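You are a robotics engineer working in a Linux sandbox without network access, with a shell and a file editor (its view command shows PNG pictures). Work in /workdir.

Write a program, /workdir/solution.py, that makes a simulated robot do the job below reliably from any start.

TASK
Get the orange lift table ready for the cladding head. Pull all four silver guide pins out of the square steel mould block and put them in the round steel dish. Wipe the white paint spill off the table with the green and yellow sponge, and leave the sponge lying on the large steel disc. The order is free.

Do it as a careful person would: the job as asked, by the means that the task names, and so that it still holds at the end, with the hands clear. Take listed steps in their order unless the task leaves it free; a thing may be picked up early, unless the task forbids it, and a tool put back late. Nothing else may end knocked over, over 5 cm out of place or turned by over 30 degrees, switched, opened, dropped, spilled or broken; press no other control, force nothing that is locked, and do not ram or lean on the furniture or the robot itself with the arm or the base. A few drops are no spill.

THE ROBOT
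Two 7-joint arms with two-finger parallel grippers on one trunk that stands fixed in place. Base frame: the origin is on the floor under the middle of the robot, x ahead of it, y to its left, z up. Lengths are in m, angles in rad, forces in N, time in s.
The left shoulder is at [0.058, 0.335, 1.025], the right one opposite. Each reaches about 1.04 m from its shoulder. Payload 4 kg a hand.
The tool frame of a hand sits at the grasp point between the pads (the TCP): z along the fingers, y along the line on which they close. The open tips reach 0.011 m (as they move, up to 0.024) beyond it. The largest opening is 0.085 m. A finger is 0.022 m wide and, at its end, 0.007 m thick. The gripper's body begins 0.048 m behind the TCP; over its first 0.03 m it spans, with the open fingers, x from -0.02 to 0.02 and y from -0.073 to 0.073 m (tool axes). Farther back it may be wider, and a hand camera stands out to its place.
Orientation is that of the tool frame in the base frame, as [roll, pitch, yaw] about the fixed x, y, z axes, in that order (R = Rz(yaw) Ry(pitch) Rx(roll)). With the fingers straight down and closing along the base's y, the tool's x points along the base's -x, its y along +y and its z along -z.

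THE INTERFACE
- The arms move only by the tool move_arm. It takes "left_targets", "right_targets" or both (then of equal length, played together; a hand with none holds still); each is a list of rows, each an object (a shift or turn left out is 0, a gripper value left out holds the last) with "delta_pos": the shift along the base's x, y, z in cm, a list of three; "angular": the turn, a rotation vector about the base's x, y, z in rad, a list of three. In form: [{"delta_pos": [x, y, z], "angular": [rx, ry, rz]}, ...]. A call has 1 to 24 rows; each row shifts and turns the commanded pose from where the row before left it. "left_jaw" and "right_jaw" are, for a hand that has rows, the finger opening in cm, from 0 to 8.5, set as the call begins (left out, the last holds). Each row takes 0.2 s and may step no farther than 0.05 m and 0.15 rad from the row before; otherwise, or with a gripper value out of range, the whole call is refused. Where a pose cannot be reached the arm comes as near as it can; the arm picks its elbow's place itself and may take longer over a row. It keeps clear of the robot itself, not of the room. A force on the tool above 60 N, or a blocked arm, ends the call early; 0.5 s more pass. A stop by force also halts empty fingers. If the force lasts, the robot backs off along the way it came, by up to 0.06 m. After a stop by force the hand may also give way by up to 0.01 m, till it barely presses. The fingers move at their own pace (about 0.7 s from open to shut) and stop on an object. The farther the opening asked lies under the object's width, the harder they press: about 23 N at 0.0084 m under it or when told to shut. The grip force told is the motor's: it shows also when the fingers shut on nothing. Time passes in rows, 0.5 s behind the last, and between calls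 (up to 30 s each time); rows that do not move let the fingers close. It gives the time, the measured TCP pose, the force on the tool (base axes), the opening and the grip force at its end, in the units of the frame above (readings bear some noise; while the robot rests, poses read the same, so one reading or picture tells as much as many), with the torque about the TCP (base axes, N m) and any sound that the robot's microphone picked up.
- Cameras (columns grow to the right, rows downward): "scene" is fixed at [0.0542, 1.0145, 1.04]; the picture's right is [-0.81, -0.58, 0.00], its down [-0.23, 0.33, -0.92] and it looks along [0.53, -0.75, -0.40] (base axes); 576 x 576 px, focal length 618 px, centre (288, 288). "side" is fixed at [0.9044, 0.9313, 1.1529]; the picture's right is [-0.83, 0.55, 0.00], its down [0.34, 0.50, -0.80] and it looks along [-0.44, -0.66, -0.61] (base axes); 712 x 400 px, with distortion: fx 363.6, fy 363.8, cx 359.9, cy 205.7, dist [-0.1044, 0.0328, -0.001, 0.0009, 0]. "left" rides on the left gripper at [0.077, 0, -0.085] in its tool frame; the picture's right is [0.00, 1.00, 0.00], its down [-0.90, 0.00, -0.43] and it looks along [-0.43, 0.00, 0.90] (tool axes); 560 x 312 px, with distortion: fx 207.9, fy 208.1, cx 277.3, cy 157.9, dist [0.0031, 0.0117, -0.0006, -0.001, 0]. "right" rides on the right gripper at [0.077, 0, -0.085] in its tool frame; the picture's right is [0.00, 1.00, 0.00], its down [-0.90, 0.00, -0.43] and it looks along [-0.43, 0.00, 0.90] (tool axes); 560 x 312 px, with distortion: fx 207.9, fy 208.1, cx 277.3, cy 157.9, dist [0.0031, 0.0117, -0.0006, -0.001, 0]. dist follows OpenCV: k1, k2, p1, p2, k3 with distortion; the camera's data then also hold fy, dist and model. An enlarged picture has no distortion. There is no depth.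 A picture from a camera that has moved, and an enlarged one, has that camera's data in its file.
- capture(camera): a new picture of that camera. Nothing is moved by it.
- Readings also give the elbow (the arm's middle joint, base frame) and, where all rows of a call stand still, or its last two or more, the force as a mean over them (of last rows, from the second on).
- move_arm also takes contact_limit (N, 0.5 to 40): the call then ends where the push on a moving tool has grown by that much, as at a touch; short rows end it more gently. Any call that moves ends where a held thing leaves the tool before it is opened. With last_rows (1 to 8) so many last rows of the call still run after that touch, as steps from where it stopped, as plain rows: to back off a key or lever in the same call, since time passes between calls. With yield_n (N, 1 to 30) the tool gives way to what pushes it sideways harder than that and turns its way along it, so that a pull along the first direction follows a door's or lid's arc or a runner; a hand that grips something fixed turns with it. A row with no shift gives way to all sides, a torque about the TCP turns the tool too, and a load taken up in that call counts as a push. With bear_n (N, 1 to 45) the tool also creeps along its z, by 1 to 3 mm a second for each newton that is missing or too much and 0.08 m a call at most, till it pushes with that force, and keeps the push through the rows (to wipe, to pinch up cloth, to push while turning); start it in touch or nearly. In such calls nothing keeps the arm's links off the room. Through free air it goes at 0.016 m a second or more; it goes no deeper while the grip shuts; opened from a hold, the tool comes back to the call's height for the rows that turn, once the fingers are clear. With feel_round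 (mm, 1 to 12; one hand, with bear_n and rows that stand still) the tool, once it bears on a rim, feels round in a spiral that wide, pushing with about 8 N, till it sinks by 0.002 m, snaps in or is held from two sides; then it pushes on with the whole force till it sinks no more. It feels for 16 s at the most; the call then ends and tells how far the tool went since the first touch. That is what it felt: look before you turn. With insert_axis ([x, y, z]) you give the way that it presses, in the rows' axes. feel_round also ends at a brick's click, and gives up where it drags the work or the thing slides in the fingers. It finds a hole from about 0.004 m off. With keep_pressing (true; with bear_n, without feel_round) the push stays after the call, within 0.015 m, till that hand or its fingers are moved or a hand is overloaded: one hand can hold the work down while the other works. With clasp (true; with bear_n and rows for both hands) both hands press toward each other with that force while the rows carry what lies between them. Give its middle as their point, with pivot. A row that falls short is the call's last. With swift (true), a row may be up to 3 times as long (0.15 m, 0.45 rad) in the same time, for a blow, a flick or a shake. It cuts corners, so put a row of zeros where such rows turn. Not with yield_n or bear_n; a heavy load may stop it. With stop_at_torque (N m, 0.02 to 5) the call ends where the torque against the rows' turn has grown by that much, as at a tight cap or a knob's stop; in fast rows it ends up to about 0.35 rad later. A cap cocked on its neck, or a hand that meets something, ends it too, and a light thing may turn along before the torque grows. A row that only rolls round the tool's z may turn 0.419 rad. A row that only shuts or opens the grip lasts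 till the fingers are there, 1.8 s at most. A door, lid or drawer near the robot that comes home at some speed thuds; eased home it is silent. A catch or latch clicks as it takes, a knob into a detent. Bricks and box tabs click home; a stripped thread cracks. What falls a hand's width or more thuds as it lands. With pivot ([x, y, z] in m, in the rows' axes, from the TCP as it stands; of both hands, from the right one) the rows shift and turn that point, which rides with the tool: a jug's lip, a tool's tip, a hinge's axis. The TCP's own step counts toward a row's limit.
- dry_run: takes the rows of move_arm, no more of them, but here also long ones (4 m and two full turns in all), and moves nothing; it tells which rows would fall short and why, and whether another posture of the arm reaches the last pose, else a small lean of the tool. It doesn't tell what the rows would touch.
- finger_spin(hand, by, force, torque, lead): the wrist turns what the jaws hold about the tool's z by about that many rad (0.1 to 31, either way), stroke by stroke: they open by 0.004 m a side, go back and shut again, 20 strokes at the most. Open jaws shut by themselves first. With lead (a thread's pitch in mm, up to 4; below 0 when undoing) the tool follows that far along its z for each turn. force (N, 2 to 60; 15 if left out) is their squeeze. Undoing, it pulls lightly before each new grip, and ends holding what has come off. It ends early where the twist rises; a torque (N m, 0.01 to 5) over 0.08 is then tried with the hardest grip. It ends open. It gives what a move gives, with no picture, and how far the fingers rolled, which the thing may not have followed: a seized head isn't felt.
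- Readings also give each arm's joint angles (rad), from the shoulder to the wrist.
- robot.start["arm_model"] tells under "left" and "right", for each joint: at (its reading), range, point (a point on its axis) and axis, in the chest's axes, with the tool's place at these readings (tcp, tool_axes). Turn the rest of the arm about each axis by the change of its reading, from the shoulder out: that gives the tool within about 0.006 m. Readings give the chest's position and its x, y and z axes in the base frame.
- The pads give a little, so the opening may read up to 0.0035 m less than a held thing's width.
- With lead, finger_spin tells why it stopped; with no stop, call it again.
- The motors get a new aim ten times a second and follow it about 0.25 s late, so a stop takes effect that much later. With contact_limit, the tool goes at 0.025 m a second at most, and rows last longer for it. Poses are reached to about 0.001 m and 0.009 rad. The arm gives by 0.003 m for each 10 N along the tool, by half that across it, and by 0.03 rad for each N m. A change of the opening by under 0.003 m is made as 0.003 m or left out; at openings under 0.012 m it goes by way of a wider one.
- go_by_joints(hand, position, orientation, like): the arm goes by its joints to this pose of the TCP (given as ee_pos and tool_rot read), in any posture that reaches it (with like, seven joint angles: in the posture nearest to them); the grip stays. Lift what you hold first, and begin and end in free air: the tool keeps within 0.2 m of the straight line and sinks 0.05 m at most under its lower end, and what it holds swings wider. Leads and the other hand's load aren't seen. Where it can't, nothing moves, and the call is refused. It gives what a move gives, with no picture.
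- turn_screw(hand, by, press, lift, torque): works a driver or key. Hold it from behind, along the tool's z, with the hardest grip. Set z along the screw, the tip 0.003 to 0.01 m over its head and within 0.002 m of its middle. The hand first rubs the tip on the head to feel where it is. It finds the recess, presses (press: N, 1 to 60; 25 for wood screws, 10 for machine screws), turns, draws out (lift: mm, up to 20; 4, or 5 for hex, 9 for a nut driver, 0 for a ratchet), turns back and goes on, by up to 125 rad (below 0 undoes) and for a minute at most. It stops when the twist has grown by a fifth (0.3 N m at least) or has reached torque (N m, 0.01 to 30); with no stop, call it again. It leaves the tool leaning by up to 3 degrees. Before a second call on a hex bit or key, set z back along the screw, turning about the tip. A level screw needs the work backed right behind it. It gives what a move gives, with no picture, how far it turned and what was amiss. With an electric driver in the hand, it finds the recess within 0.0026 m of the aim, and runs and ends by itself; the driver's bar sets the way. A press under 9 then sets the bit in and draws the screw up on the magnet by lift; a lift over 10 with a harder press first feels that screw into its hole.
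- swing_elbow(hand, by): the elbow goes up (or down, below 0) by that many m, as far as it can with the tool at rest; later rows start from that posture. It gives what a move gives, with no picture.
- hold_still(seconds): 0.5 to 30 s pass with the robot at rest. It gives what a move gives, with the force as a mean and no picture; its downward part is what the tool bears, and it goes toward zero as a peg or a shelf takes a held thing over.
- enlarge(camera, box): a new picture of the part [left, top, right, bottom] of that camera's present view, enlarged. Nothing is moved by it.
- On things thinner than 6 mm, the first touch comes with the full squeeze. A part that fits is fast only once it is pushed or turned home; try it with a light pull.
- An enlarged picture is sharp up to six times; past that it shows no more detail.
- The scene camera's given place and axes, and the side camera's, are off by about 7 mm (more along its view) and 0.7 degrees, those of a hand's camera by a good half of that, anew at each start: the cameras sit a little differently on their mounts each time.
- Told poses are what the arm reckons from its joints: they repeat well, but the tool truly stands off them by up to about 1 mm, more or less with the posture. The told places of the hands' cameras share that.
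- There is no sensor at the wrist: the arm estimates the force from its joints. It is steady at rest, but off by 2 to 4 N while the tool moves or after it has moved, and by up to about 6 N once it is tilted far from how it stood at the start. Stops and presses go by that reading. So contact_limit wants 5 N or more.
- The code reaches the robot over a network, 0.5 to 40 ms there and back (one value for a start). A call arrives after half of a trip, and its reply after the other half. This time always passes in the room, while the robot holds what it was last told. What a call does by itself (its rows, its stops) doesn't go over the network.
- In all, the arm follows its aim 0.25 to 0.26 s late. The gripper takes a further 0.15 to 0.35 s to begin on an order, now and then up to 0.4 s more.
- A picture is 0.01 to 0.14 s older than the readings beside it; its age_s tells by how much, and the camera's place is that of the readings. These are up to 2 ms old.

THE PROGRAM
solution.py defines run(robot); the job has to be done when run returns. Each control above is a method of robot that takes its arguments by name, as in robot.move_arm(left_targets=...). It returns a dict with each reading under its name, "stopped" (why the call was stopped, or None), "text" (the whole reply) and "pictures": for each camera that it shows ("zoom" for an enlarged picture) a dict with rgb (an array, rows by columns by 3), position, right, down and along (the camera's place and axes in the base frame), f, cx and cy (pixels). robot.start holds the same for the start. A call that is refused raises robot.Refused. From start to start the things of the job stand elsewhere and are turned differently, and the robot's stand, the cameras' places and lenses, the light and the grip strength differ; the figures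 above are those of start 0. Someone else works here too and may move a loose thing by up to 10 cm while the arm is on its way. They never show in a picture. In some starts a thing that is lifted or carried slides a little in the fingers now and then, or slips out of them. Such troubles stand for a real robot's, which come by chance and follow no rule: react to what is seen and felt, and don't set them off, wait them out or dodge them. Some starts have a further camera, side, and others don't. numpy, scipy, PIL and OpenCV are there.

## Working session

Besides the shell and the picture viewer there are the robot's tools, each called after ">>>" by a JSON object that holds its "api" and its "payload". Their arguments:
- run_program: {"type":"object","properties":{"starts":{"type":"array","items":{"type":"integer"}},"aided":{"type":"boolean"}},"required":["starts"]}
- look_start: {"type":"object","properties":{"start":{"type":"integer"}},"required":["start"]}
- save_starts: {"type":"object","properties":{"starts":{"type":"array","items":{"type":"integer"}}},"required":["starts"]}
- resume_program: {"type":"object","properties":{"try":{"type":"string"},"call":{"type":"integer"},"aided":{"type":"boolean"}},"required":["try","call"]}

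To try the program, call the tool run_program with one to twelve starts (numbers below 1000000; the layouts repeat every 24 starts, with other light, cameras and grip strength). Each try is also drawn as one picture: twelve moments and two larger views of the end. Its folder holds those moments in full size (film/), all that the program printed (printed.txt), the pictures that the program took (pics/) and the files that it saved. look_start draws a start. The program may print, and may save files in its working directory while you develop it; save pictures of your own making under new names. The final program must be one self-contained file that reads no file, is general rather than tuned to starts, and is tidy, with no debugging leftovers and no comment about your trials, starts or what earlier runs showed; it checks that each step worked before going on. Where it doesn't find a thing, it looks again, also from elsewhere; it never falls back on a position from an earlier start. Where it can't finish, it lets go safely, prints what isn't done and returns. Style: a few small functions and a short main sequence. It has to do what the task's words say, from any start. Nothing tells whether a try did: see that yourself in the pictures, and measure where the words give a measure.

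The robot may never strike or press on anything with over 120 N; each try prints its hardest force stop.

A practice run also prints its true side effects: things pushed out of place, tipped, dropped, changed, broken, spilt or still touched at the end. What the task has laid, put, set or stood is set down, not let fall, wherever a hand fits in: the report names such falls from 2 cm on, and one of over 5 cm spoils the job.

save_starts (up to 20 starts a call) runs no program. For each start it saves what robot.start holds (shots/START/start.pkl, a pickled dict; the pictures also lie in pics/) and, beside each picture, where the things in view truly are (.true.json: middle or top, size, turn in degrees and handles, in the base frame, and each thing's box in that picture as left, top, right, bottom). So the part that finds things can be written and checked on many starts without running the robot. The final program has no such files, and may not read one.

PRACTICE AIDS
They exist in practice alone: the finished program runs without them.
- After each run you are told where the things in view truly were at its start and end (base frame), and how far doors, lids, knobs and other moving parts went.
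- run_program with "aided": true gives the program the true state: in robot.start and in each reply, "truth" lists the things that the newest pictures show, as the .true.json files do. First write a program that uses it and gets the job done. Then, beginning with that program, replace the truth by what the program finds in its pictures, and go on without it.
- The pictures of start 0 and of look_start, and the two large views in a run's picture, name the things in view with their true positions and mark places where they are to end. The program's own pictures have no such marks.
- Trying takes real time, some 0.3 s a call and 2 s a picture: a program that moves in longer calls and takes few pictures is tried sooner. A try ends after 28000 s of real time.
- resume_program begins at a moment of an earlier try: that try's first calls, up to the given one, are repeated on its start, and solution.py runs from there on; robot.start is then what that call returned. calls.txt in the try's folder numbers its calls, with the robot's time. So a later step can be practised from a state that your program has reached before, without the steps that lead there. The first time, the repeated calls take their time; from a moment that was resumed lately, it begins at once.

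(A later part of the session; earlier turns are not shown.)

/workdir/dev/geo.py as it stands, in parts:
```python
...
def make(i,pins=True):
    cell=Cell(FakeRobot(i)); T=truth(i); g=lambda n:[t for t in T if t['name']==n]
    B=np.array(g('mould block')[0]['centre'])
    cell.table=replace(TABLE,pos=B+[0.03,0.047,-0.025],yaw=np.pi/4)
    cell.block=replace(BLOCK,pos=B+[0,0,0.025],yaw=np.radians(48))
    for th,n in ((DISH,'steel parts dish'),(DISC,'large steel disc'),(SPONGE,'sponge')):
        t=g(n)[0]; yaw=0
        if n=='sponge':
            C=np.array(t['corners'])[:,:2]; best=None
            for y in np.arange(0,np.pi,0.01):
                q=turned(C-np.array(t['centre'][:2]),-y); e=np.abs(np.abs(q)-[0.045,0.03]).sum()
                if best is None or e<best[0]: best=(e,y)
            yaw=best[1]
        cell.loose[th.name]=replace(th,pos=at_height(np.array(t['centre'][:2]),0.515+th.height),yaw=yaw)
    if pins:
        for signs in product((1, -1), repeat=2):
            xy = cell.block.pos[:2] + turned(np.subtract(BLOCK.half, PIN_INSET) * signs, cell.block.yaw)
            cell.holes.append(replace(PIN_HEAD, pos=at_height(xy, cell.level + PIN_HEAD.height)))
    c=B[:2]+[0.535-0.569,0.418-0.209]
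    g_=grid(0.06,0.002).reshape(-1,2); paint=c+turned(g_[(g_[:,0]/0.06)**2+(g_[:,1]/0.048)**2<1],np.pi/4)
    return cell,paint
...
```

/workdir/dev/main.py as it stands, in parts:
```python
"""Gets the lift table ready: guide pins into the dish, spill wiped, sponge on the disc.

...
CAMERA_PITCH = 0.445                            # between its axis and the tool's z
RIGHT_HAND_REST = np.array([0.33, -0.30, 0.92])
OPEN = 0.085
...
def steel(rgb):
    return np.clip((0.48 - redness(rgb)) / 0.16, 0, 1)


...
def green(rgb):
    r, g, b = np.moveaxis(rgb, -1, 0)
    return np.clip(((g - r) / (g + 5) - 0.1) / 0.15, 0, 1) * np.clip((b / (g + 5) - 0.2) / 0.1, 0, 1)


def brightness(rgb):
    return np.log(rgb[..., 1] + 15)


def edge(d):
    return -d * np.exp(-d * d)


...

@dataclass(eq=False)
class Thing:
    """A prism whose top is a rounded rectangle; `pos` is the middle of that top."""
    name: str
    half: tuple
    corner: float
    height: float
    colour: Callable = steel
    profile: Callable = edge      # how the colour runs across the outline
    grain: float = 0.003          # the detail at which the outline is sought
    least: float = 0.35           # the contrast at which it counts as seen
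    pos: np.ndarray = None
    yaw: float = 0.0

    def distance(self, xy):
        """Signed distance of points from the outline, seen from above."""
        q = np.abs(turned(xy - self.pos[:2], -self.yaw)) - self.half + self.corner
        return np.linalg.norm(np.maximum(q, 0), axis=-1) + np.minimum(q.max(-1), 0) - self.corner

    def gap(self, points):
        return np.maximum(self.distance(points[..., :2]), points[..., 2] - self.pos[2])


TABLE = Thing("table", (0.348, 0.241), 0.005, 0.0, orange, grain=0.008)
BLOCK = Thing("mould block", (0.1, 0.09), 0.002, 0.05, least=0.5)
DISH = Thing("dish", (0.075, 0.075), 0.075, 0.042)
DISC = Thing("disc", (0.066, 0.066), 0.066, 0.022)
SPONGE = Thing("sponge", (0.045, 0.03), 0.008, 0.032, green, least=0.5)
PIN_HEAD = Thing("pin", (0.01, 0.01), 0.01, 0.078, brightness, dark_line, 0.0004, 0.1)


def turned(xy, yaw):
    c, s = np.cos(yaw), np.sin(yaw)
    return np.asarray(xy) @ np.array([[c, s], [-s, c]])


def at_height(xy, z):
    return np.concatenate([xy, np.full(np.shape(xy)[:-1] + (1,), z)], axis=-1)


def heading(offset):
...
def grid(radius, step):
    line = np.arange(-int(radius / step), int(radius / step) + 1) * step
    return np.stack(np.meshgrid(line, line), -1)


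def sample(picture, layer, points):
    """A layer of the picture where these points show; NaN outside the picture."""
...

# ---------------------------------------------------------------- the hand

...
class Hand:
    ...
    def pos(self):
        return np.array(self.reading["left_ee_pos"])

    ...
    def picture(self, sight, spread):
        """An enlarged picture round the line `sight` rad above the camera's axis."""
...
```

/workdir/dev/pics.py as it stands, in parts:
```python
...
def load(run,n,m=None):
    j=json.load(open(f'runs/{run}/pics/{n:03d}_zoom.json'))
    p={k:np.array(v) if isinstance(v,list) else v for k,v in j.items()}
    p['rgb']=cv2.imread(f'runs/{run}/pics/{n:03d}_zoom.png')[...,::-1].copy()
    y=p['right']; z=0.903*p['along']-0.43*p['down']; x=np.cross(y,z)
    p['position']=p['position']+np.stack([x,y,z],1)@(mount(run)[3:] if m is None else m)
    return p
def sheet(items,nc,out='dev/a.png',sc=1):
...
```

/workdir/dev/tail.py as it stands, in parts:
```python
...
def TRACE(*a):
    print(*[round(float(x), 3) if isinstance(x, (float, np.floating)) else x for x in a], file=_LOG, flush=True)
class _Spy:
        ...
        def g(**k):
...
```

```bash
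cd /workdir; cat > dev/d11.py <<'E'
import sys,pickle,re; sys.path.insert(0,'dev')
import numpy as np
from pics import sheet
STARTS=[72,76,78,80,84,87,89,90,91,95]
def data(s): return pickle.load(open(f'runs/011_start{s}/data.pkl','rb'))
if __name__=='__main__':
    pat=sys.argv[1]; items=[]
    for s in map(int,sys.argv[4:]):
        for o in data(s)[0]:
            if re.search(pat,o['tag']): items.append((f"{s} {o['tag']}",o['pic']['rgb']))
    sheet(items,int(sys.argv[2]),sc=float(sys.argv[3]))
E
python dev/d11.py 'pin2.*(block|dish)' 4 0.8 72 76 78 80 84 87 89 90 91 95
```

```text
(no output)
```

View /workdir/dev/a.png

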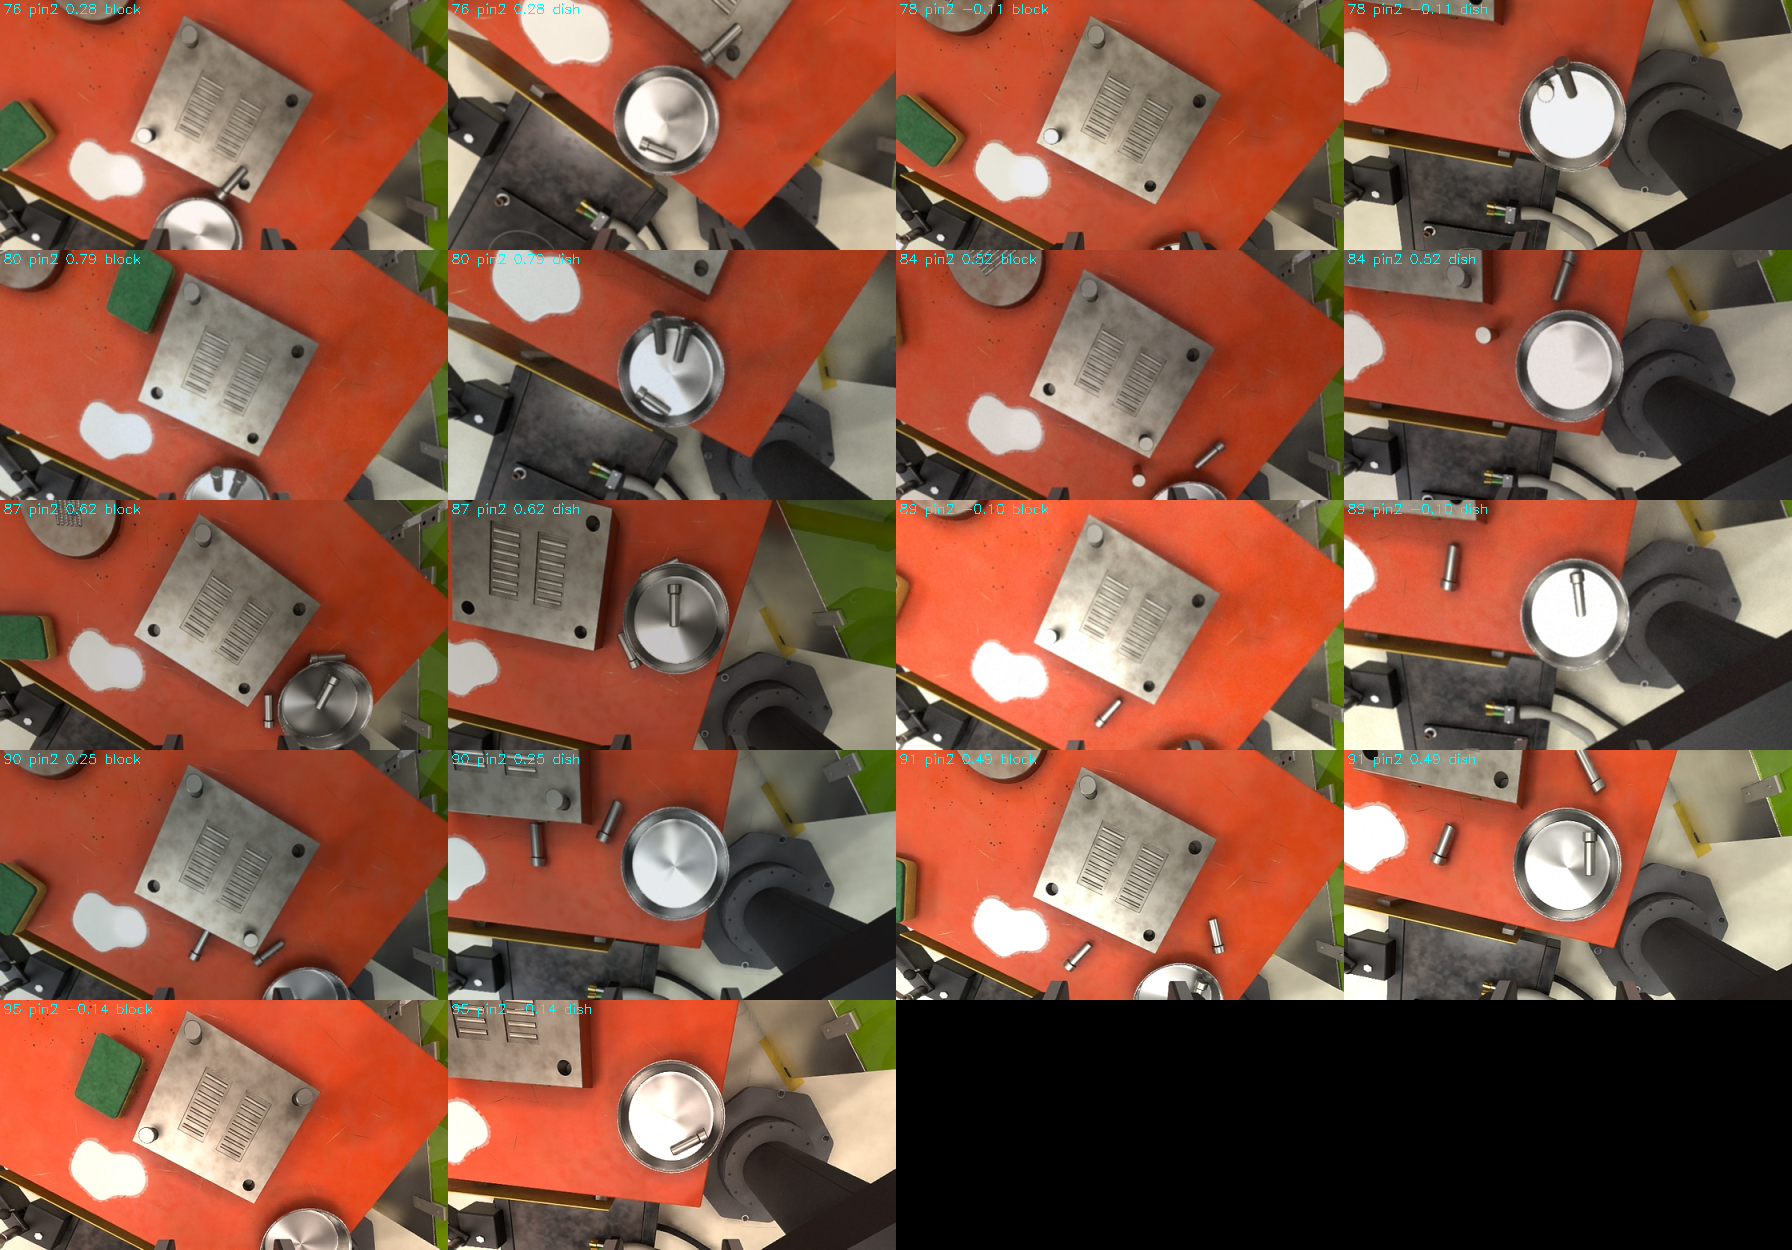

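```bash
cd /workdir; python - <<'E'
import sys; sys.path.insert(0,'dev')
from d11 import *
for s in STARTS:
    out,seen,table=data(s)
    print('==',s, np.round(seen['dish'][0],3))
    prev=[]
    for o in out:
        if not o['tag'].endswith('over') or o['tag']=='hover': continue
        pins=[(t['centre'],t['tilt']) for t in o['truth'] if t['name']=='guide pin']
        new=[p for p in pins if all(np.linalg.norm(np.subtract(p[0],q[0]))>0.004 for q in prev)]
        sp=[t for t in o['truth'] if t['name']=='sponge']
        if o['tag'].startswith('pin'): print('  ',o['tag'],[(c,t,round(float(np.linalg.norm(np.array(c[:2])-seen['dish'][0][:2])),3)) for c,t in new])
        if o['tag'].startswith('sponge'): print('  ',o['tag'],[(t['centre'],t['top_z']) for t in sp])
        prev=pins
E
python dev/d11.py 'sponge' 4 0.8 72 76 78 80 84 87 89 90 91 95
```

```text
== 72 [0.347 0.145 0.555]
   pin0 0.29 over [([0.433, 0.184, 0.548], 3, 0.095)]
   pin1 -0.07 over []
   pin3 1.00 over [([0.574, 0.288, 0.574], 85, 0.269), ([0.37, 0.137, 0.539], 87, 0.025)]
   sponge0 over [([0.675, 0.536, 0.531], 0.547)]
   sponge1 over [([0.748, 0.465, 0.54], 0.566)]
== 76 [0.393 0.294 0.556]
   pin0 0.57 over [([0.352, 0.31, 0.539], 87, 0.044)]
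   pin1 -0.17 over []
   pin2 0.28 over [([0.476, 0.213, 0.575], 87, 0.116)]
   pin3 1.00 over [([0.416, 0.289, 0.539], 87, 0.023)]
   sponge0 over [([0.685, 0.458, 0.531], 0.547)]
   sponge1 over [([0.758, 0.36, 0.552], 0.569)]
== 78 [0.284 0.181 0.555]
   pin0 0.55 over [([0.338, 0.189, 0.558], 0, 0.054)]
   pin1 0.76 over [([0.334, 0.159, 0.554], 50, 0.054)]
   pin2 -0.11 over []
   pin3 1.00 over [([0.28, 0.154, 0.539], 87, 0.027)]
   sponge0 over [([0.707, 0.447, 0.531], 0.547)]
   sponge1 over [([0.7, 0.427, 0.541], 0.567)]
== 80 [0.393 0.23  0.557]
   pin0 0.46 over [([0.447, 0.233, 0.554], 50, 0.054)]
   pin1 0.94 over [([0.362, 0.272, 0.538], 87, 0.052)]
   pin2 0.79 over [([0.428, 0.207, 0.552], 55, 0.042)]
   pin3 1.00 over [([0.384, 0.236, 0.538], 87, 0.011), ([0.413, 0.208, 0.538], 87, 0.03)]
   sponge0 over [([0.788, 0.324, 0.531], 0.547)]
   sponge1 over [([0.825, 0.298, 0.548], 0.58)]
== 84 [0.305 0.156 0.556]
   pin0 -0.13 over []
   pin1 0.55 over [([0.404, 0.096, 0.525], 87, 0.116)]
   pin2 0.52 over [([0.407, 0.218, 0.544], 0, 0.119)]
   pin3 1.00 over [([0.33, 0.143, 0.539], 87, 0.028)]
   sponge0 over [([0.728, 0.439, 0.531], 0.547)]
   sponge1 over [([0.744, 0.473, 0.531], 0.547)]
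== 87 [0.447 0.107 0.555]
   pin0 0.22 over [([0.447, 0.193, 0.525], 87, 0.086)]
   pin1 0.97 over [([0.467, 0.099, 0.539], 87, 0.022)]
   pin2 0.62 over [([0.521, 0.092, 0.525], 87, 0.076)]
   pin3 1.00 over [([0.461, 0.084, 0.539], 87, 0.027), ([0.473, 0.11, 0.539], 87, 0.027)]
   sponge0 over [([0.7, 0.499, 0.531], 0.547)]
   sponge1 over [([0.638, 0.427, 0.531], 0.547)]
== 89 [0.276 0.17  0.557]
   pin0 0.31 over [([0.428, 0.27, 0.525], 87, 0.181)]
   pin1 0.81 over [([0.295, 0.147, 0.539], 87, 0.03)]
   pin2 -0.10 over []
   pin3 1.00 over [([0.307, 0.196, 0.539], 87, 0.04)]
   sponge0 over [([0.735, 0.492, 0.531], 0.547)]
   sponge1 over [([0.743, 0.476, 0.531], 0.547)]
== 90 [0.32  0.136 0.557]
   pin0 -0.04 over []
   pin1 0.38 over [([0.421, 0.169, 0.525], 87, 0.106)]
   pin2 0.25 over [([0.463, 0.276, 0.525], 87, 0.2)]
   pin3 1.00 over [([0.322, 0.124, 0.539], 87, 0.013)]
   sponge0 over [([0.647, 0.521, 0.531], 0.547)]
   sponge1 over [([0.715, 0.459, 0.54], 0.566)]
== 91 [0.372 0.146 0.556]
   pin0 0.95 over [([0.37, 0.108, 0.539], 87, 0.038)]
   pin1 0.33 over [([0.461, 0.054, 0.525], 87, 0.128)]
   pin2 0.49 over [([0.491, 0.283, 0.525], 87, 0.181)]
   pin3 1.00 over [([0.39, 0.133, 0.539], 87, 0.022)]
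   sponge0 over [([0.716, 0.448, 0.531], 0.547)]
   sponge1 over [([0.731, 0.417, 0.531], 0.547)]
== 95 [0.334 0.126 0.556]
   pin0 0.63 over [([0.289, 0.128, 0.538], 87, 0.045)]
   pin1 -0.20 over []
   pin2 -0.14 over []
   pin3 1.00 over [([0.349, 0.108, 0.539], 87, 0.024)]
   sponge0 over [([0.662, 0.348, 0.531], 0.547)]
   sponge1 over [([0.71, 0.316, 0.531], 0.547)]
```

View /workdir/dev/a.png

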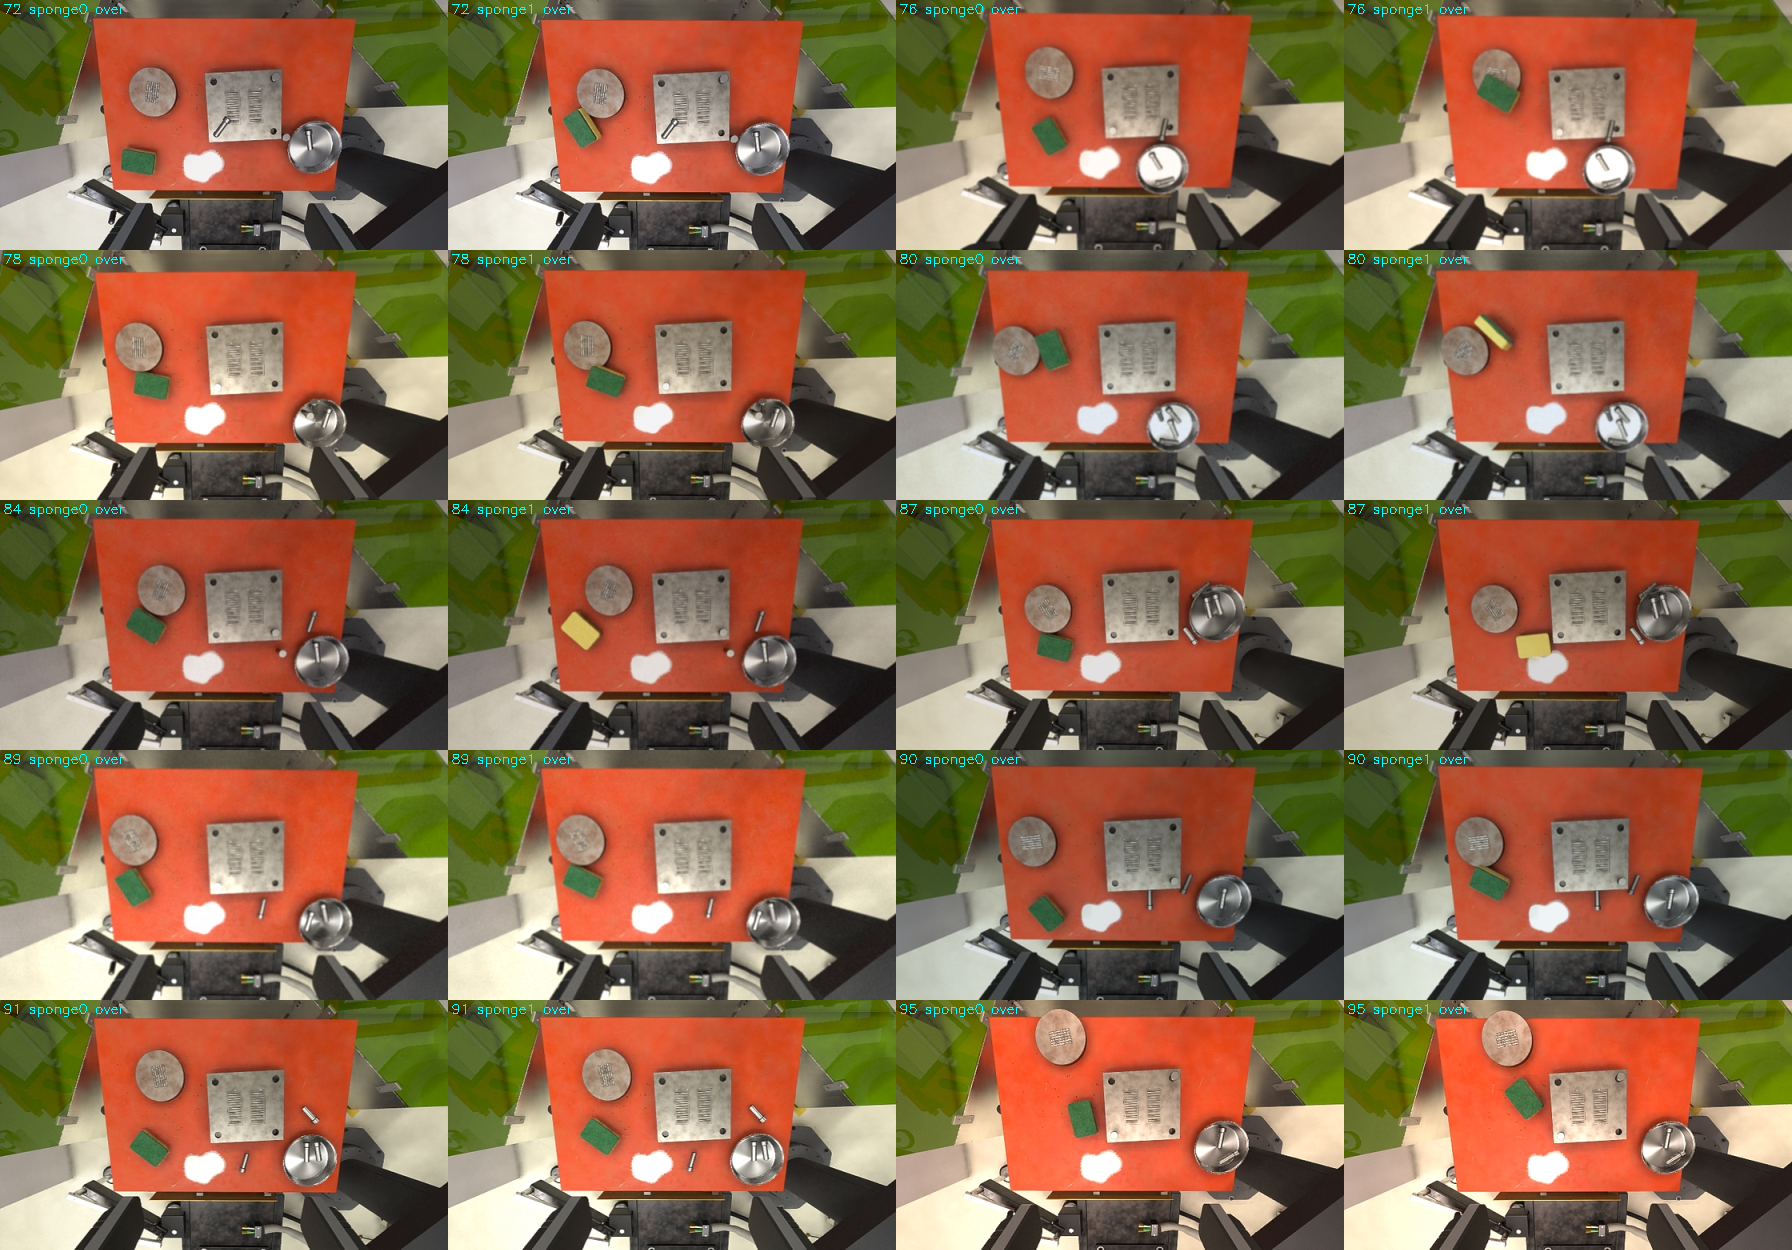

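```bash
cd /workdir; cp dev/main.py dev/main_v2.py; cat > dev/t1.py <<'E'
import sys; sys.path.insert(0,'dev')
import builtins; G=[]; builtins.TRACE=lambda *a: G.append(a)
from main import *
from d11 import *
items=[]
def ortho(p,c,z,r=0.14,g=0.0008):
    xy=c[:2]+grid(r,g)
    return np.stack([sample(p,p['rgb'][...,k].astype('f4'),at_height(xy,z)) for k in range(3)],-1)
for s,tag,what in (72,'pin3','block'),(76,'pin2','block'),(91,'pin2','block'),(87,'pin1','dish'),(90,'pin3','dish'),(80,'pin3','dish'):
    out,seen,table=data(s)
    pics=[o for o in out if o['tag'].endswith(what)]
    i=[k for k,o in enumerate(pics) if o['tag'].startswith(tag)][0]
    c=seen['mould block' if what=='block' else 'dish'][0]
    z=c[2]+0.008 if what=='block' else c[2]-0.02
    a=ortho(pics[0 if what=='block' else i-1]['pic'],c,z); b=ortho(pics[i]['pic'],c,z)
    d=brightness(b)-brightness(a); d-=np.nanmedian(d)
    items+=[(f'{s} ref',np.nan_to_num(a)),(tag,np.nan_to_num(b)),('diff',np.clip(np.nan_to_num(d)*250+128,0,255))]
sheet(items,6,sc=0.8)
E
python dev/t1.py
```

```text
(no output)
```

View /workdir/dev/a.png

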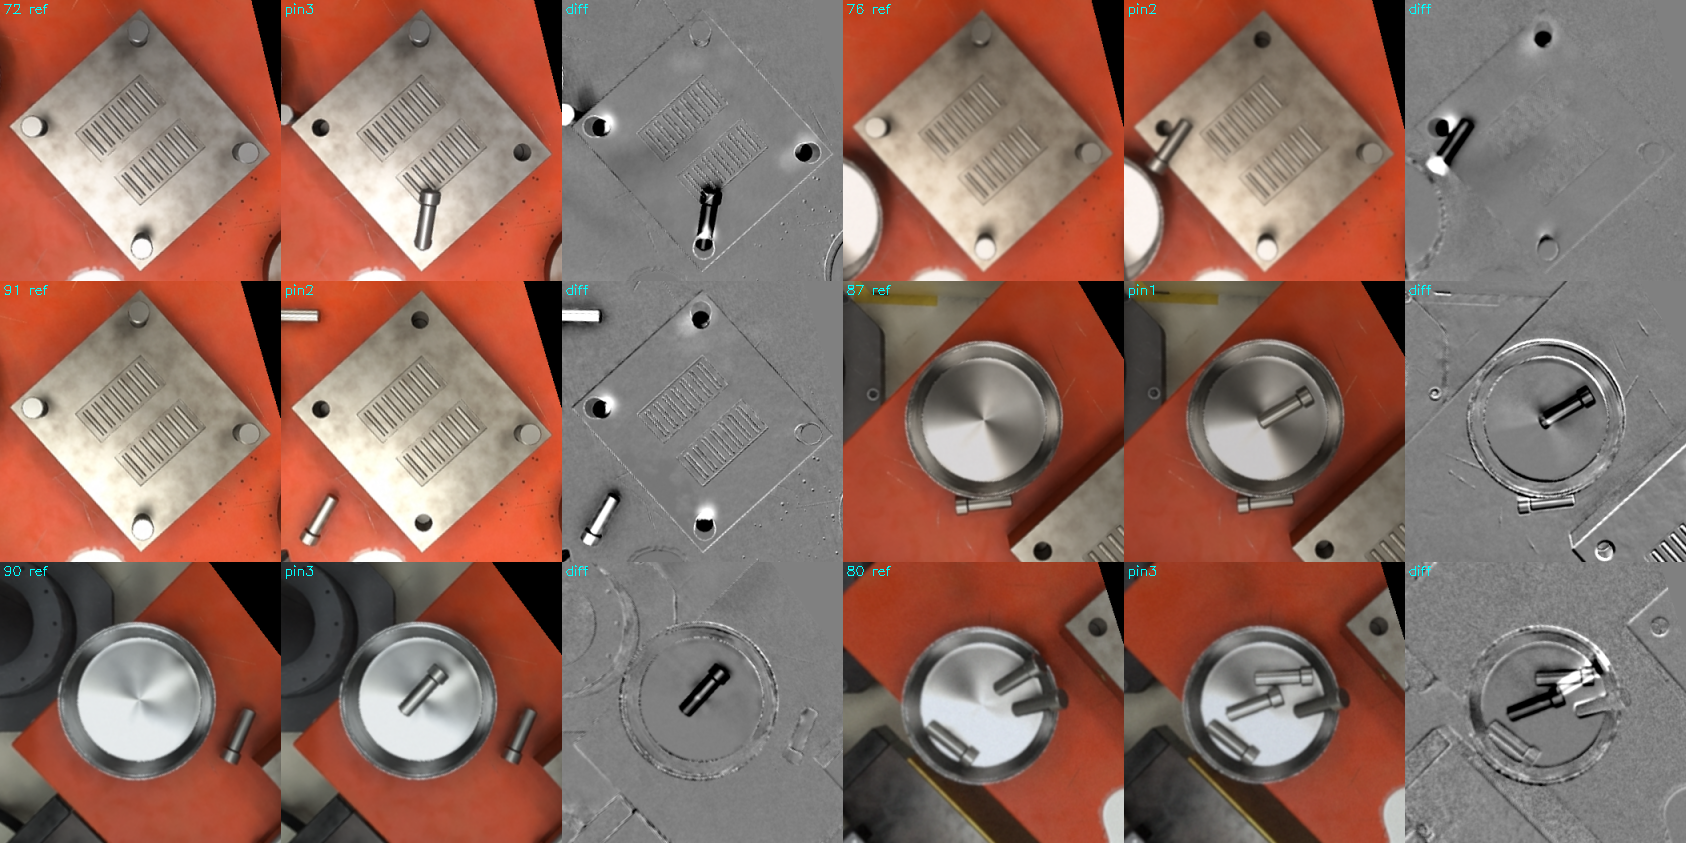

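```bash
cd /workdir; python dev/d11.py 'hover' 4 0.8 72 76 78 80 84 87 89 90 91 95; sed -n 1,400p runs/010_start54/trace.txt | grep -n -A14 -m1 'take<pull_pin' | cut -c1-200
```

```text
36:#22 45.1 jaw<take<pull_pin 2 {'left_jaw': 0.0} [0.4588, 0.1983, 0.5938] [-3.138, -0.52, -0.326] F [1.1, 0.7, 0.4] w 0.02 25.3  
37-#23 47.4 take<pull_pin<move_pin 9 {'contact_limit': 30} [0.4589, 0.1981, 0.6341] [-3.138, -0.52, -0.328] F [0.7, -1.0, -1.7] w 0.02 26.3  
38-#24 48.3 rise<travel<look 2  [0.4588, 0.1981, 0.6593] [-3.138, -0.52, -0.327] F [0.3, -0.5, -2.0] w 0.02 26.1  
39-#25 50.3 travel<look<find 7  [0.2665, 0.1988, 0.6703] [3.136, 0.082, -0.583] F [1.4, -0.4, -1.7] w 0.02 26.0  
40-#26 enlarge {'camera': 'left', 'box': [117, 0, 437, 249]}
41-match dish [0.2853 0.1835 0.5566 0.    ] 0.396 0.381
42-#27 52.0 travel<lower<set_down 4  [0.3135, 0.2019, 0.659] [-3.141, 0.526, -0.585] F [-0.3, 0.2, -1.0] w 0.02 25.9  
43-#28 53.3 lower<set_down<move_pin 4  [0.3153, 0.2004, 0.6005] [-3.141, 0.522, -0.583] F [-0.3, -0.6, 0.2] w 0.02 26.2  
44-#29 55.9 lower<set_down<move_pin 9 {'contact_limit': 6} [0.3146, 0.2013, 0.5713] [-3.135, 0.52, -0.588] F [-1.2, -0.9, 0.5] w 0.02 25.7 stopped in row 9 (left hand): the force on the tool changed b
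45-#30 57.2 jaw<set_down<move_pin 2 {'left_jaw': 3.0} [0.3147, 0.2013, 0.5714] [3.141, 0.515, -0.591] F [-1.1, -1.0, 0.5] w 0.03 0.1  
46-#31 58.7 rise<set_down<move_pin 5  [0.3144, 0.2009, 0.6593] [3.141, 0.511, -0.591] F [-0.3, -1.0, -0.5] w 0.03 0.0  
47-#32 60.1 travel<look<find 4  [0.2864, 0.1825, 0.7943] [-3.136, 0.038, -0.587] F [0.3, -1.3, 0.0] w 0.03 0.0  
48-#33 enlarge {'camera': 'left', 'box': [180, 0, 374, 199]}
49-match dish [0.2853 0.1836 0.5566 0.    ] 0.507 0.507
50-#34 62.1 travel<look<see_head 7  [0.5145, 0.1293, 0.823] [3.138, -0.208, -0.426] F [-0.7, -0.3, -1.0] w 0.03 0.1  
```

View /workdir/dev/a.png

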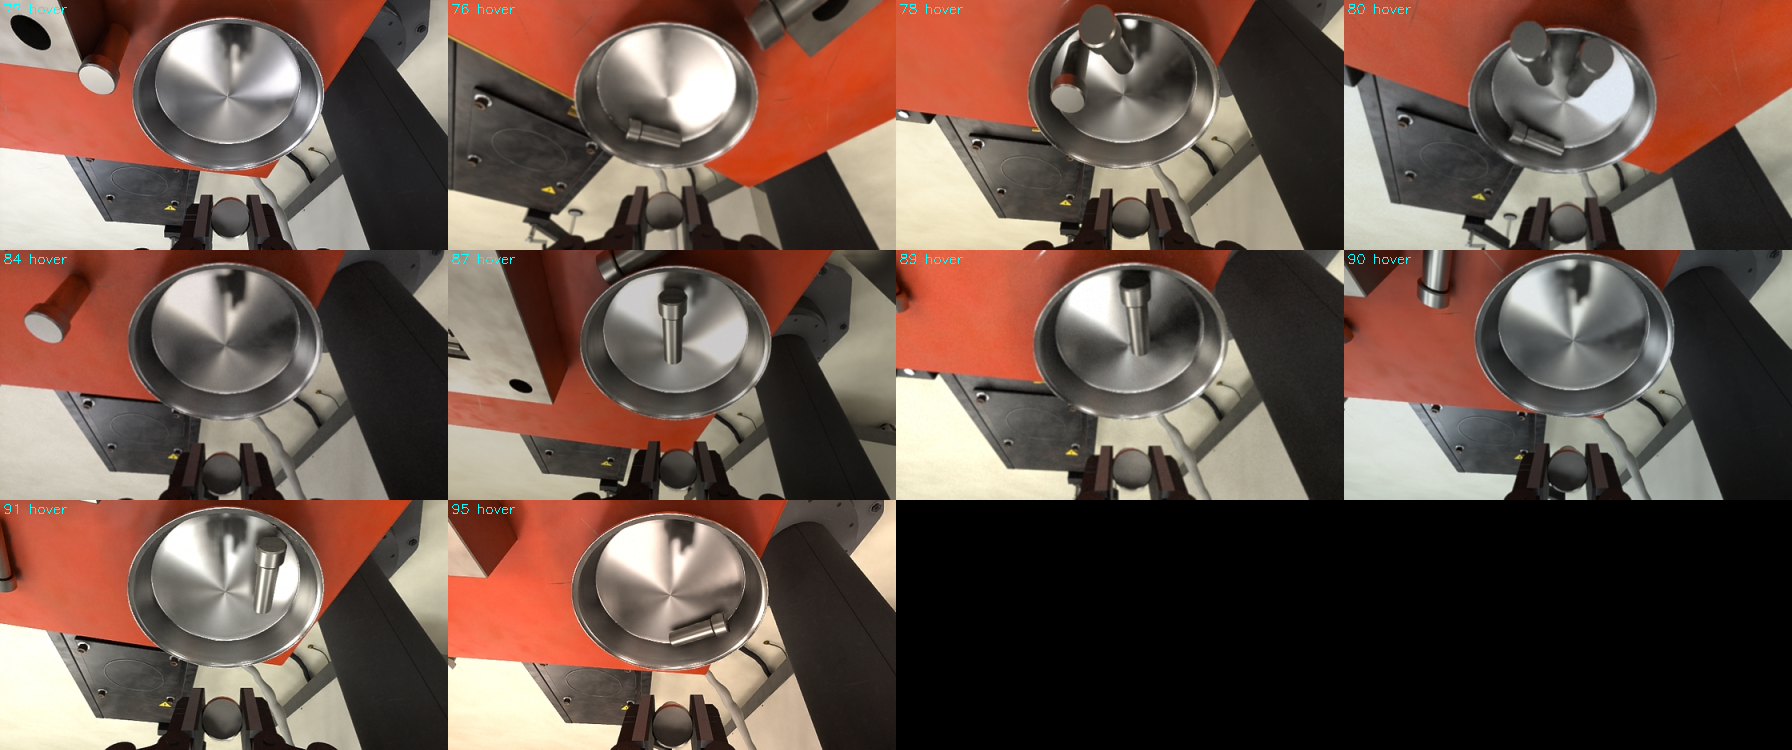

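```bash
cd /workdir; python - <<'E'
import re
s=open('dev/main.py').read()
a=s.index('@dataclass(eq=False)\nclass Thing'); b=s.index('# ---------------------------------------------------------------- the hand')
new='''@dataclass(eq=False)
class Thing:
    """A prism whose top is a rounded rectangle; `pos` is the middle of that top."""
    name: str
    half: tuple
    corner: float
    height: float
    colour: Callable = steel
    profile: Callable = edge      # how the colour runs across the outline
    grain: float = 0.003          # the detail at which the outline is sought
    least: float = 0.55           # the contrast at which it counts as seen
    flare: float = 0.0            # by how much its wall draws in, per m below the top
    pos: np.ndarray = None
    yaw: float = 0.0
    contrast: float = 0.0

    def distance(self, xy):
        """Signed distance of points from the outline, seen from above."""
        q = np.abs(turned(xy - self.pos[:2], -self.yaw)) - self.half + self.corner
        return np.linalg.norm(np.maximum(q, 0), axis=-1) + np.minimum(q.max(-1), 0) - self.corner

    def gap(self, points):
        above = points[..., 2] - self.pos[2]
        return np.maximum(self.distance(points[..., :2]) - self.flare * np.minimum(above, 0), above)


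TABLE = Thing("table", (0.348, 0.241), 0.005, 0.0, orange, grain=0.008, least=0.35)
BLOCK = Thing("mould block", (0.1, 0.09), 0.002, 0.05)
DISH = Thing("dish", (0.075, 0.075), 0.075, 0.042, flare=0.33)
DISC = Thing("disc", (0.066, 0.066), 0.066, 0.022)
SPONGE = Thing("sponge", (0.045, 0.03), 0.008, 0.032, green, least=0.5)
PIN_HEAD = Thing("pin", (0.01, 0.01), 0.01, 0.078, brightness, dark_line, 0.0004, 0.1)
STANDING_PIN = Thing("pin", (0.0105, 0.0105), 0.0105, 0.058, grain=0.0015)
LYING_PIN = Thing("pin", (0.029, 0.0085), 0.002, 0.009, grain=0.0015)
PIN_ON_STEEL = replace(LYING_PIN, colour=darkness, least=0.3)


def turned(xy, yaw):
    c, s = np.cos(yaw), np.sin(yaw)
    return np.asarray(xy) @ np.array([[c, s], [-s, c]])


def at_height(xy, z):
    return np.concatenate([xy, np.full(np.shape(xy)[:-1] + (1,), z)], axis=-1)


def heading(offset):
    return np.arctan2(offset[..., 1], offset[..., 0])


def grid(radius, step):
    line = np.arange(-int(radius / step), int(radius / step) + 1) * step
    return np.stack(np.meshgrid(line, line), -1)


def ground(picture, z):
    """The point at this height that each pixel shows."""
    v, u = np.indices(picture["rgb"].shape[:2])[..., None] + 0.5
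    rays = picture["f"] * picture["along"] + (u - picture["cx"]) * picture["right"] + (v - picture["cy"]) * picture["down"]
    return picture["position"] + rays * (z - picture["position"][2]) / np.minimum(rays[..., 2:], -1e-3)


def masked(picture, surface, margin, covers=()):
    """The picture, marked to count only on that surface where neither the covers nor the fingers hide it."""
    mask = surface.distance(ground(picture, surface.pos[2])[..., :2]) < -margin
    mask[max(int(picture["cy"] + FINGER_LINE * picture["f"]), 0):] = False
    for thing, part in product(covers, (0, 0.5, 1)):
        mask &= thing.gap(ground(picture, thing.pos[2] - part * thing.height)) > 0.005
    return {**picture, "mask": mask}


def sample(picture, layer, points):
    """A layer of the picture where these points show; NaN outside the picture and its mask."""
    ray = points - picture["position"]
    scale = picture["f"] / np.maximum(ray @ picture["along"], 1e-3)
    pixel = [picture["cy"] + scale * (ray @ picture["down"]) - 0.5,
             picture["cx"] + scale * (ray @ picture["right"]) - 0.5]
    return map_coordinates(np.where(picture.get("mask", True), layer, np.nan), pixel, order=1, cval=np.nan)


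def outline_kernel(thing, yaw):
    """Places round a thing's middle, with weights for the two sides of its outline."""
    xy = grid(np.hypot(*thing.half) + 4 * thing.grain, thing.grain)
    weight = thing.profile(replace(thing, pos=np.zeros(3), yaw=yaw).distance(xy) / (1.7 * thing.grain))
    sides = [np.where(side > 0.02, side, 0).astype("f4") for side in (weight, -weight)]
    return xy, [side / side.sum() for side in sides]


def contrast(view, sides, weigh):
    """The contrast across the part of an outline that shows. It fades where that part is small."""
    shown = [weigh(np.isfinite(view).astype("f4"), side) + 1e-3 for side in sides]
    inner, outer = [weigh(np.nan_to_num(view), side) / part for side, part in zip(sides, shown)]
    return (inner - outer) * np.minimum(np.minimum(*shown) / 0.45, 1)


def match(picture, thing, centre, radius, heights):
    """The thing where its outline fits the picture best, or None if it fits nowhere.

    Given several heights, it also tells the height from the size that the thing shows."""
    blur = 0.5 * thing.grain * picture["f"] / np.linalg.norm(picture["position"] - [*centre[:2], heights[0]])
    layer = cv2.GaussianBlur(thing.colour(picture["rgb"].astype("f4")), (0, 0), blur)
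    xy = centre[:2] + grid(radius + np.hypot(*thing.half), thing.grain)
    near = np.linalg.norm(xy - centre[:2], axis=-1) < radius
    yaws = [0.0] if thing.corner == thing.half[0] else np.arange(0, np.pi, 0.07)
    kernels = [outline_kernel(thing, yaw)[1] for yaw in yaws]
    best, guess = -np.inf, None
    for z in heights:
        view = sample(picture, layer, at_height(xy, z))
        for yaw, sides in zip(yaws, kernels):
            score = contrast(view, sides, lambda a, b: cv2.filter2D(a, -1, b, borderType=cv2.BORDER_CONSTANT))[near]
            if score.max() > best:
                best, guess = score.max(), np.array([*xy[near][score.argmax()], z, yaw])

    offsets, sides = outline_kernel(thing, 0.0)
    steps = thing.grain * np.array([1, 1, 3 * (len(heights) > 1), (len(yaws) > 1) / thing.half[0]])

    def misfit(change):
        x, y, z, yaw = guess + steps * change
        return -contrast(sample(picture, layer, at_height(turned(offsets, yaw) + [x, y], z)), sides, np.vdot)

    fit = minimize(misfit, np.zeros(4), method="Nelder-Mead",
                   options=dict(initial_simplex=np.eye(5, 4), xatol=0.02, fatol=1e-4))
    pose = guess + steps * fit.x
    TRACE('match', thing.name, pose, -fit.fun, best)
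    return replace(thing, pos=pose[:3], yaw=pose[3], contrast=-fit.fun) if min(best + 0.1, -fit.fun) > thing.least else None


'''
s=s[:a]+new+s[b:]
s=s.replace('''def edge(d):''','''def darkness(rgb):
    return -brightness(rgb)


def edge(d):''')
s=s.replace('''def brightness(rgb):''','''def yellow(rgb):
    return steel(rgb) * np.clip((0.7 - rgb[..., 2] / (rgb[..., 1] + 5)) / 0.1, 0, 1) * (1 - green(rgb))


def brightness(rgb):''')
s=s.replace('''RIGHT_HAND_REST''','''FINGER_LINE = 0.1                               # the fingers show from this far under its axis on
RIGHT_HAND_REST''',1)
open('dev/main.py','w').write(s)
E
cat > dev/t2.py <<'E'
import sys,time; sys.path.insert(0,'dev')
import builtins; G=[]; builtins.TRACE=lambda *a: G.append(a)
from main import *
from d11 import *
np.set_printoptions(precision=3,suppress=True,linewidth=200)
def setup(s):
    out,seen,table=data(s)
    T=replace(TABLE,pos=table[0],yaw=table[1])
    t=match(out[2]['pic'],TABLE,T.pos,0.03,[T.pos[2]])
    S={k:replace({'mould block':BLOCK,'dish':DISH,'disc':DISC,'sponge':SPONGE}[k],pos=p,yaw=y) for k,(p,y) in seen.items()}
    return out,S,t,T
def tr(o,n): return [t for t in o['truth'] if t['name']==n]
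if __name__=='__main__':
  for s in STARTS:
    out,S,T,T0=setup(s); L=T.pos[2]
    print('==',s,'table',T0.pos,round(T0.yaw,3),'->',T.pos,round(T.yaw,3),round(T.contrast,2))
    row=[]
    for o in out:
        if o['tag'] in('ref over','ref dish','hover','end over','end dish'):
            for th,n in (DISH,'steel parts dish'),(DISC,'large steel disc'):
                over=o['tag'].endswith('over') and o['tag']!='hover'
                if th is DISC and not over: continue
                p=masked(o['pic'],T,0.006,[S['mould block']])
                match(p,th,T.pos if over else S[th.name].pos,0.42 if over else 0.13,[L+th.height]); g=G[-1]
                c=np.array(tr(o,n)[0]['centre']); e=np.linalg.norm(g[2][:2]-c[:2])*1000
                p=masked(o['pic'],T,0.006,[S['mould block'],replace(th,pos=at_height(c[:2],L+th.height))])
                match(p,th,T.pos if over else S[th.name].pos,0.42 if over else 0.13,[L+th.height])
                row.append(f"{o['tag']}/{th.name} {g[3]:.2f} e{e:.0f} false {G[-1][3]:.2f}")
    print('   ',' | '.join(row))
E
time python dev/t2.py
```

```text
== 72 table [0.593 0.254 0.513] 0.788 -> [0.596 0.257 0.513] 0.789 0.76
    ref dish/dish 0.91 e3 false 0.00 | ref over/dish 0.88 e2 false 0.38 | ref over/disc 0.89 e3 false 0.44 | hover/dish 0.87 e2 false 0.10 | end dish/dish 0.91 e1 false 0.06 | end over/dish 0.84 e2 false 0.31 | end over/disc 0.82 e3 false 0.43
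== 76 table [0.596 0.27  0.514] 0.787 -> [0.6   0.261 0.514] 0.787 0.76
    ref dish/dish 0.91 e1 false 0.24 | ref over/dish 0.76 e4 false 0.29 | ref over/disc 0.91 e2 false 0.38 | hover/dish 0.92 e2 false 0.10 | end dish/dish 0.91 e1 false 0.18 | end over/dish 0.77 e4 false 0.43 | end over/disc 0.63 e2 false 0.45
== 78 table [0.597 0.247 0.513] 0.791 -> [0.596 0.254 0.513] 0.789 0.74
    ref dish/dish 0.93 e1 false 0.00 | ref over/dish 0.84 e3 false 0.32 | ref over/disc 0.88 e4 false 0.59 | hover/dish 0.80 e1 false 0.01 | end dish/dish 0.90 e1 false 0.01 | end over/dish 0.81 e3 false 0.32 | end over/disc 0.79 e4 false 0.60
== 80 table [0.627 0.217 0.515] 0.787 -> [0.631 0.219 0.515] 0.789 0.74
    ref dish/dish 0.91 e2 false 0.01 | ref over/dish 0.78 e4 false 0.41 | ref over/disc 0.90 e6 false 0.49 | hover/dish 0.91 e0 false 0.03 | end dish/dish 0.88 e3 false 0.03 | end over/dish 0.77 e4 false 0.39 | end over/disc 0.89 e6 false 0.45
== 84 table [0.594 0.257 0.514] 0.788 -> [0.597 0.258 0.514] 0.786 0.71
    ref dish/dish 0.91 e1 false 0.00 | ref over/dish 0.88 e2 false 0.33 | ref over/disc 0.90 e2 false 0.45 | hover/dish 0.91 e3 false 0.11 | end dish/dish 0.91 e1 false 0.21 | end over/dish 0.88 e1 false 0.32 | end over/disc 0.90 e3 false 0.44
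== 87 table [0.632 0.287 0.513] 0.779 -> [0.634 0.288 0.513] 0.779 0.75
    ref dish/dish 0.92 e2 false 0.00 | ref over/dish 0.88 e2 false 0.36 | ref over/disc 0.90 e6 false 0.47 | hover/dish 0.78 e2 false 0.14 | end dish/dish 0.78 e2 false 0.17 | end over/dish 0.74 e1 false 0.45 | end over/disc 0.90 e5 false 0.37
== 89 table [0.598 0.251 0.515] 0.783 -> [0.598 0.256 0.515] 0.783 0.75
    ref dish/dish 0.93 e1 false 0.00 | ref over/dish 0.77 e2 false 0.37 | ref over/disc 0.90 e4 false 0.64 | hover/dish 0.73 e2 false 0.02 | end dish/dish 0.93 e1 false 0.16 | end over/dish 0.77 e3 false 0.32 | end over/disc 0.83 e4 false 0.65
== 90 table [0.599 0.262 0.515] 0.788 -> [0.599 0.26  0.515] 0.787 0.77
    ref dish/dish 0.91 e2 false 0.00 | ref over/dish 0.88 e5 false 0.31 | ref over/disc 0.91 e2 false 0.44 | hover/dish 0.82 e3 false 0.17 | end dish/dish 0.91 e3 false 0.23 | end over/dish 0.87 e5 false 0.31 | end over/disc 0.82 e3 false 0.44
== 91 table [0.636 0.222 0.514] 0.786 -> [0.634 0.222 0.514] 0.787 0.8
    ref dish/dish 0.92 e1 false 0.00 | ref over/dish 0.87 e1 false 0.32 | ref over/disc 0.90 e1 false 0.41 | hover/dish 0.93 e1 false 0.06 | end dish/dish 0.92 e1 false 0.23 | end over/dish 0.87 e1 false 0.31 | end over/disc 0.90 e1 false 0.43
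== 95 table [0.601 0.258 0.514] 0.789 -> [0.601 0.254 0.514] 0.79 0.68
    ref dish/dish 0.92 e2 false 0.00 | ref over/dish 0.88 e4 false 0.42 | ref over/disc 0.91 e2 false 0.43 | hover/dish 0.90 e1 false 0.00 | end dish/dish 0.92 e2 false 0.00 | end over/dish 0.88 e3 false 0.42 | end over/disc 0.90 e2 false 0.42
real	0m27.209s
user	0m25.641s
sys	0m1.677s
```

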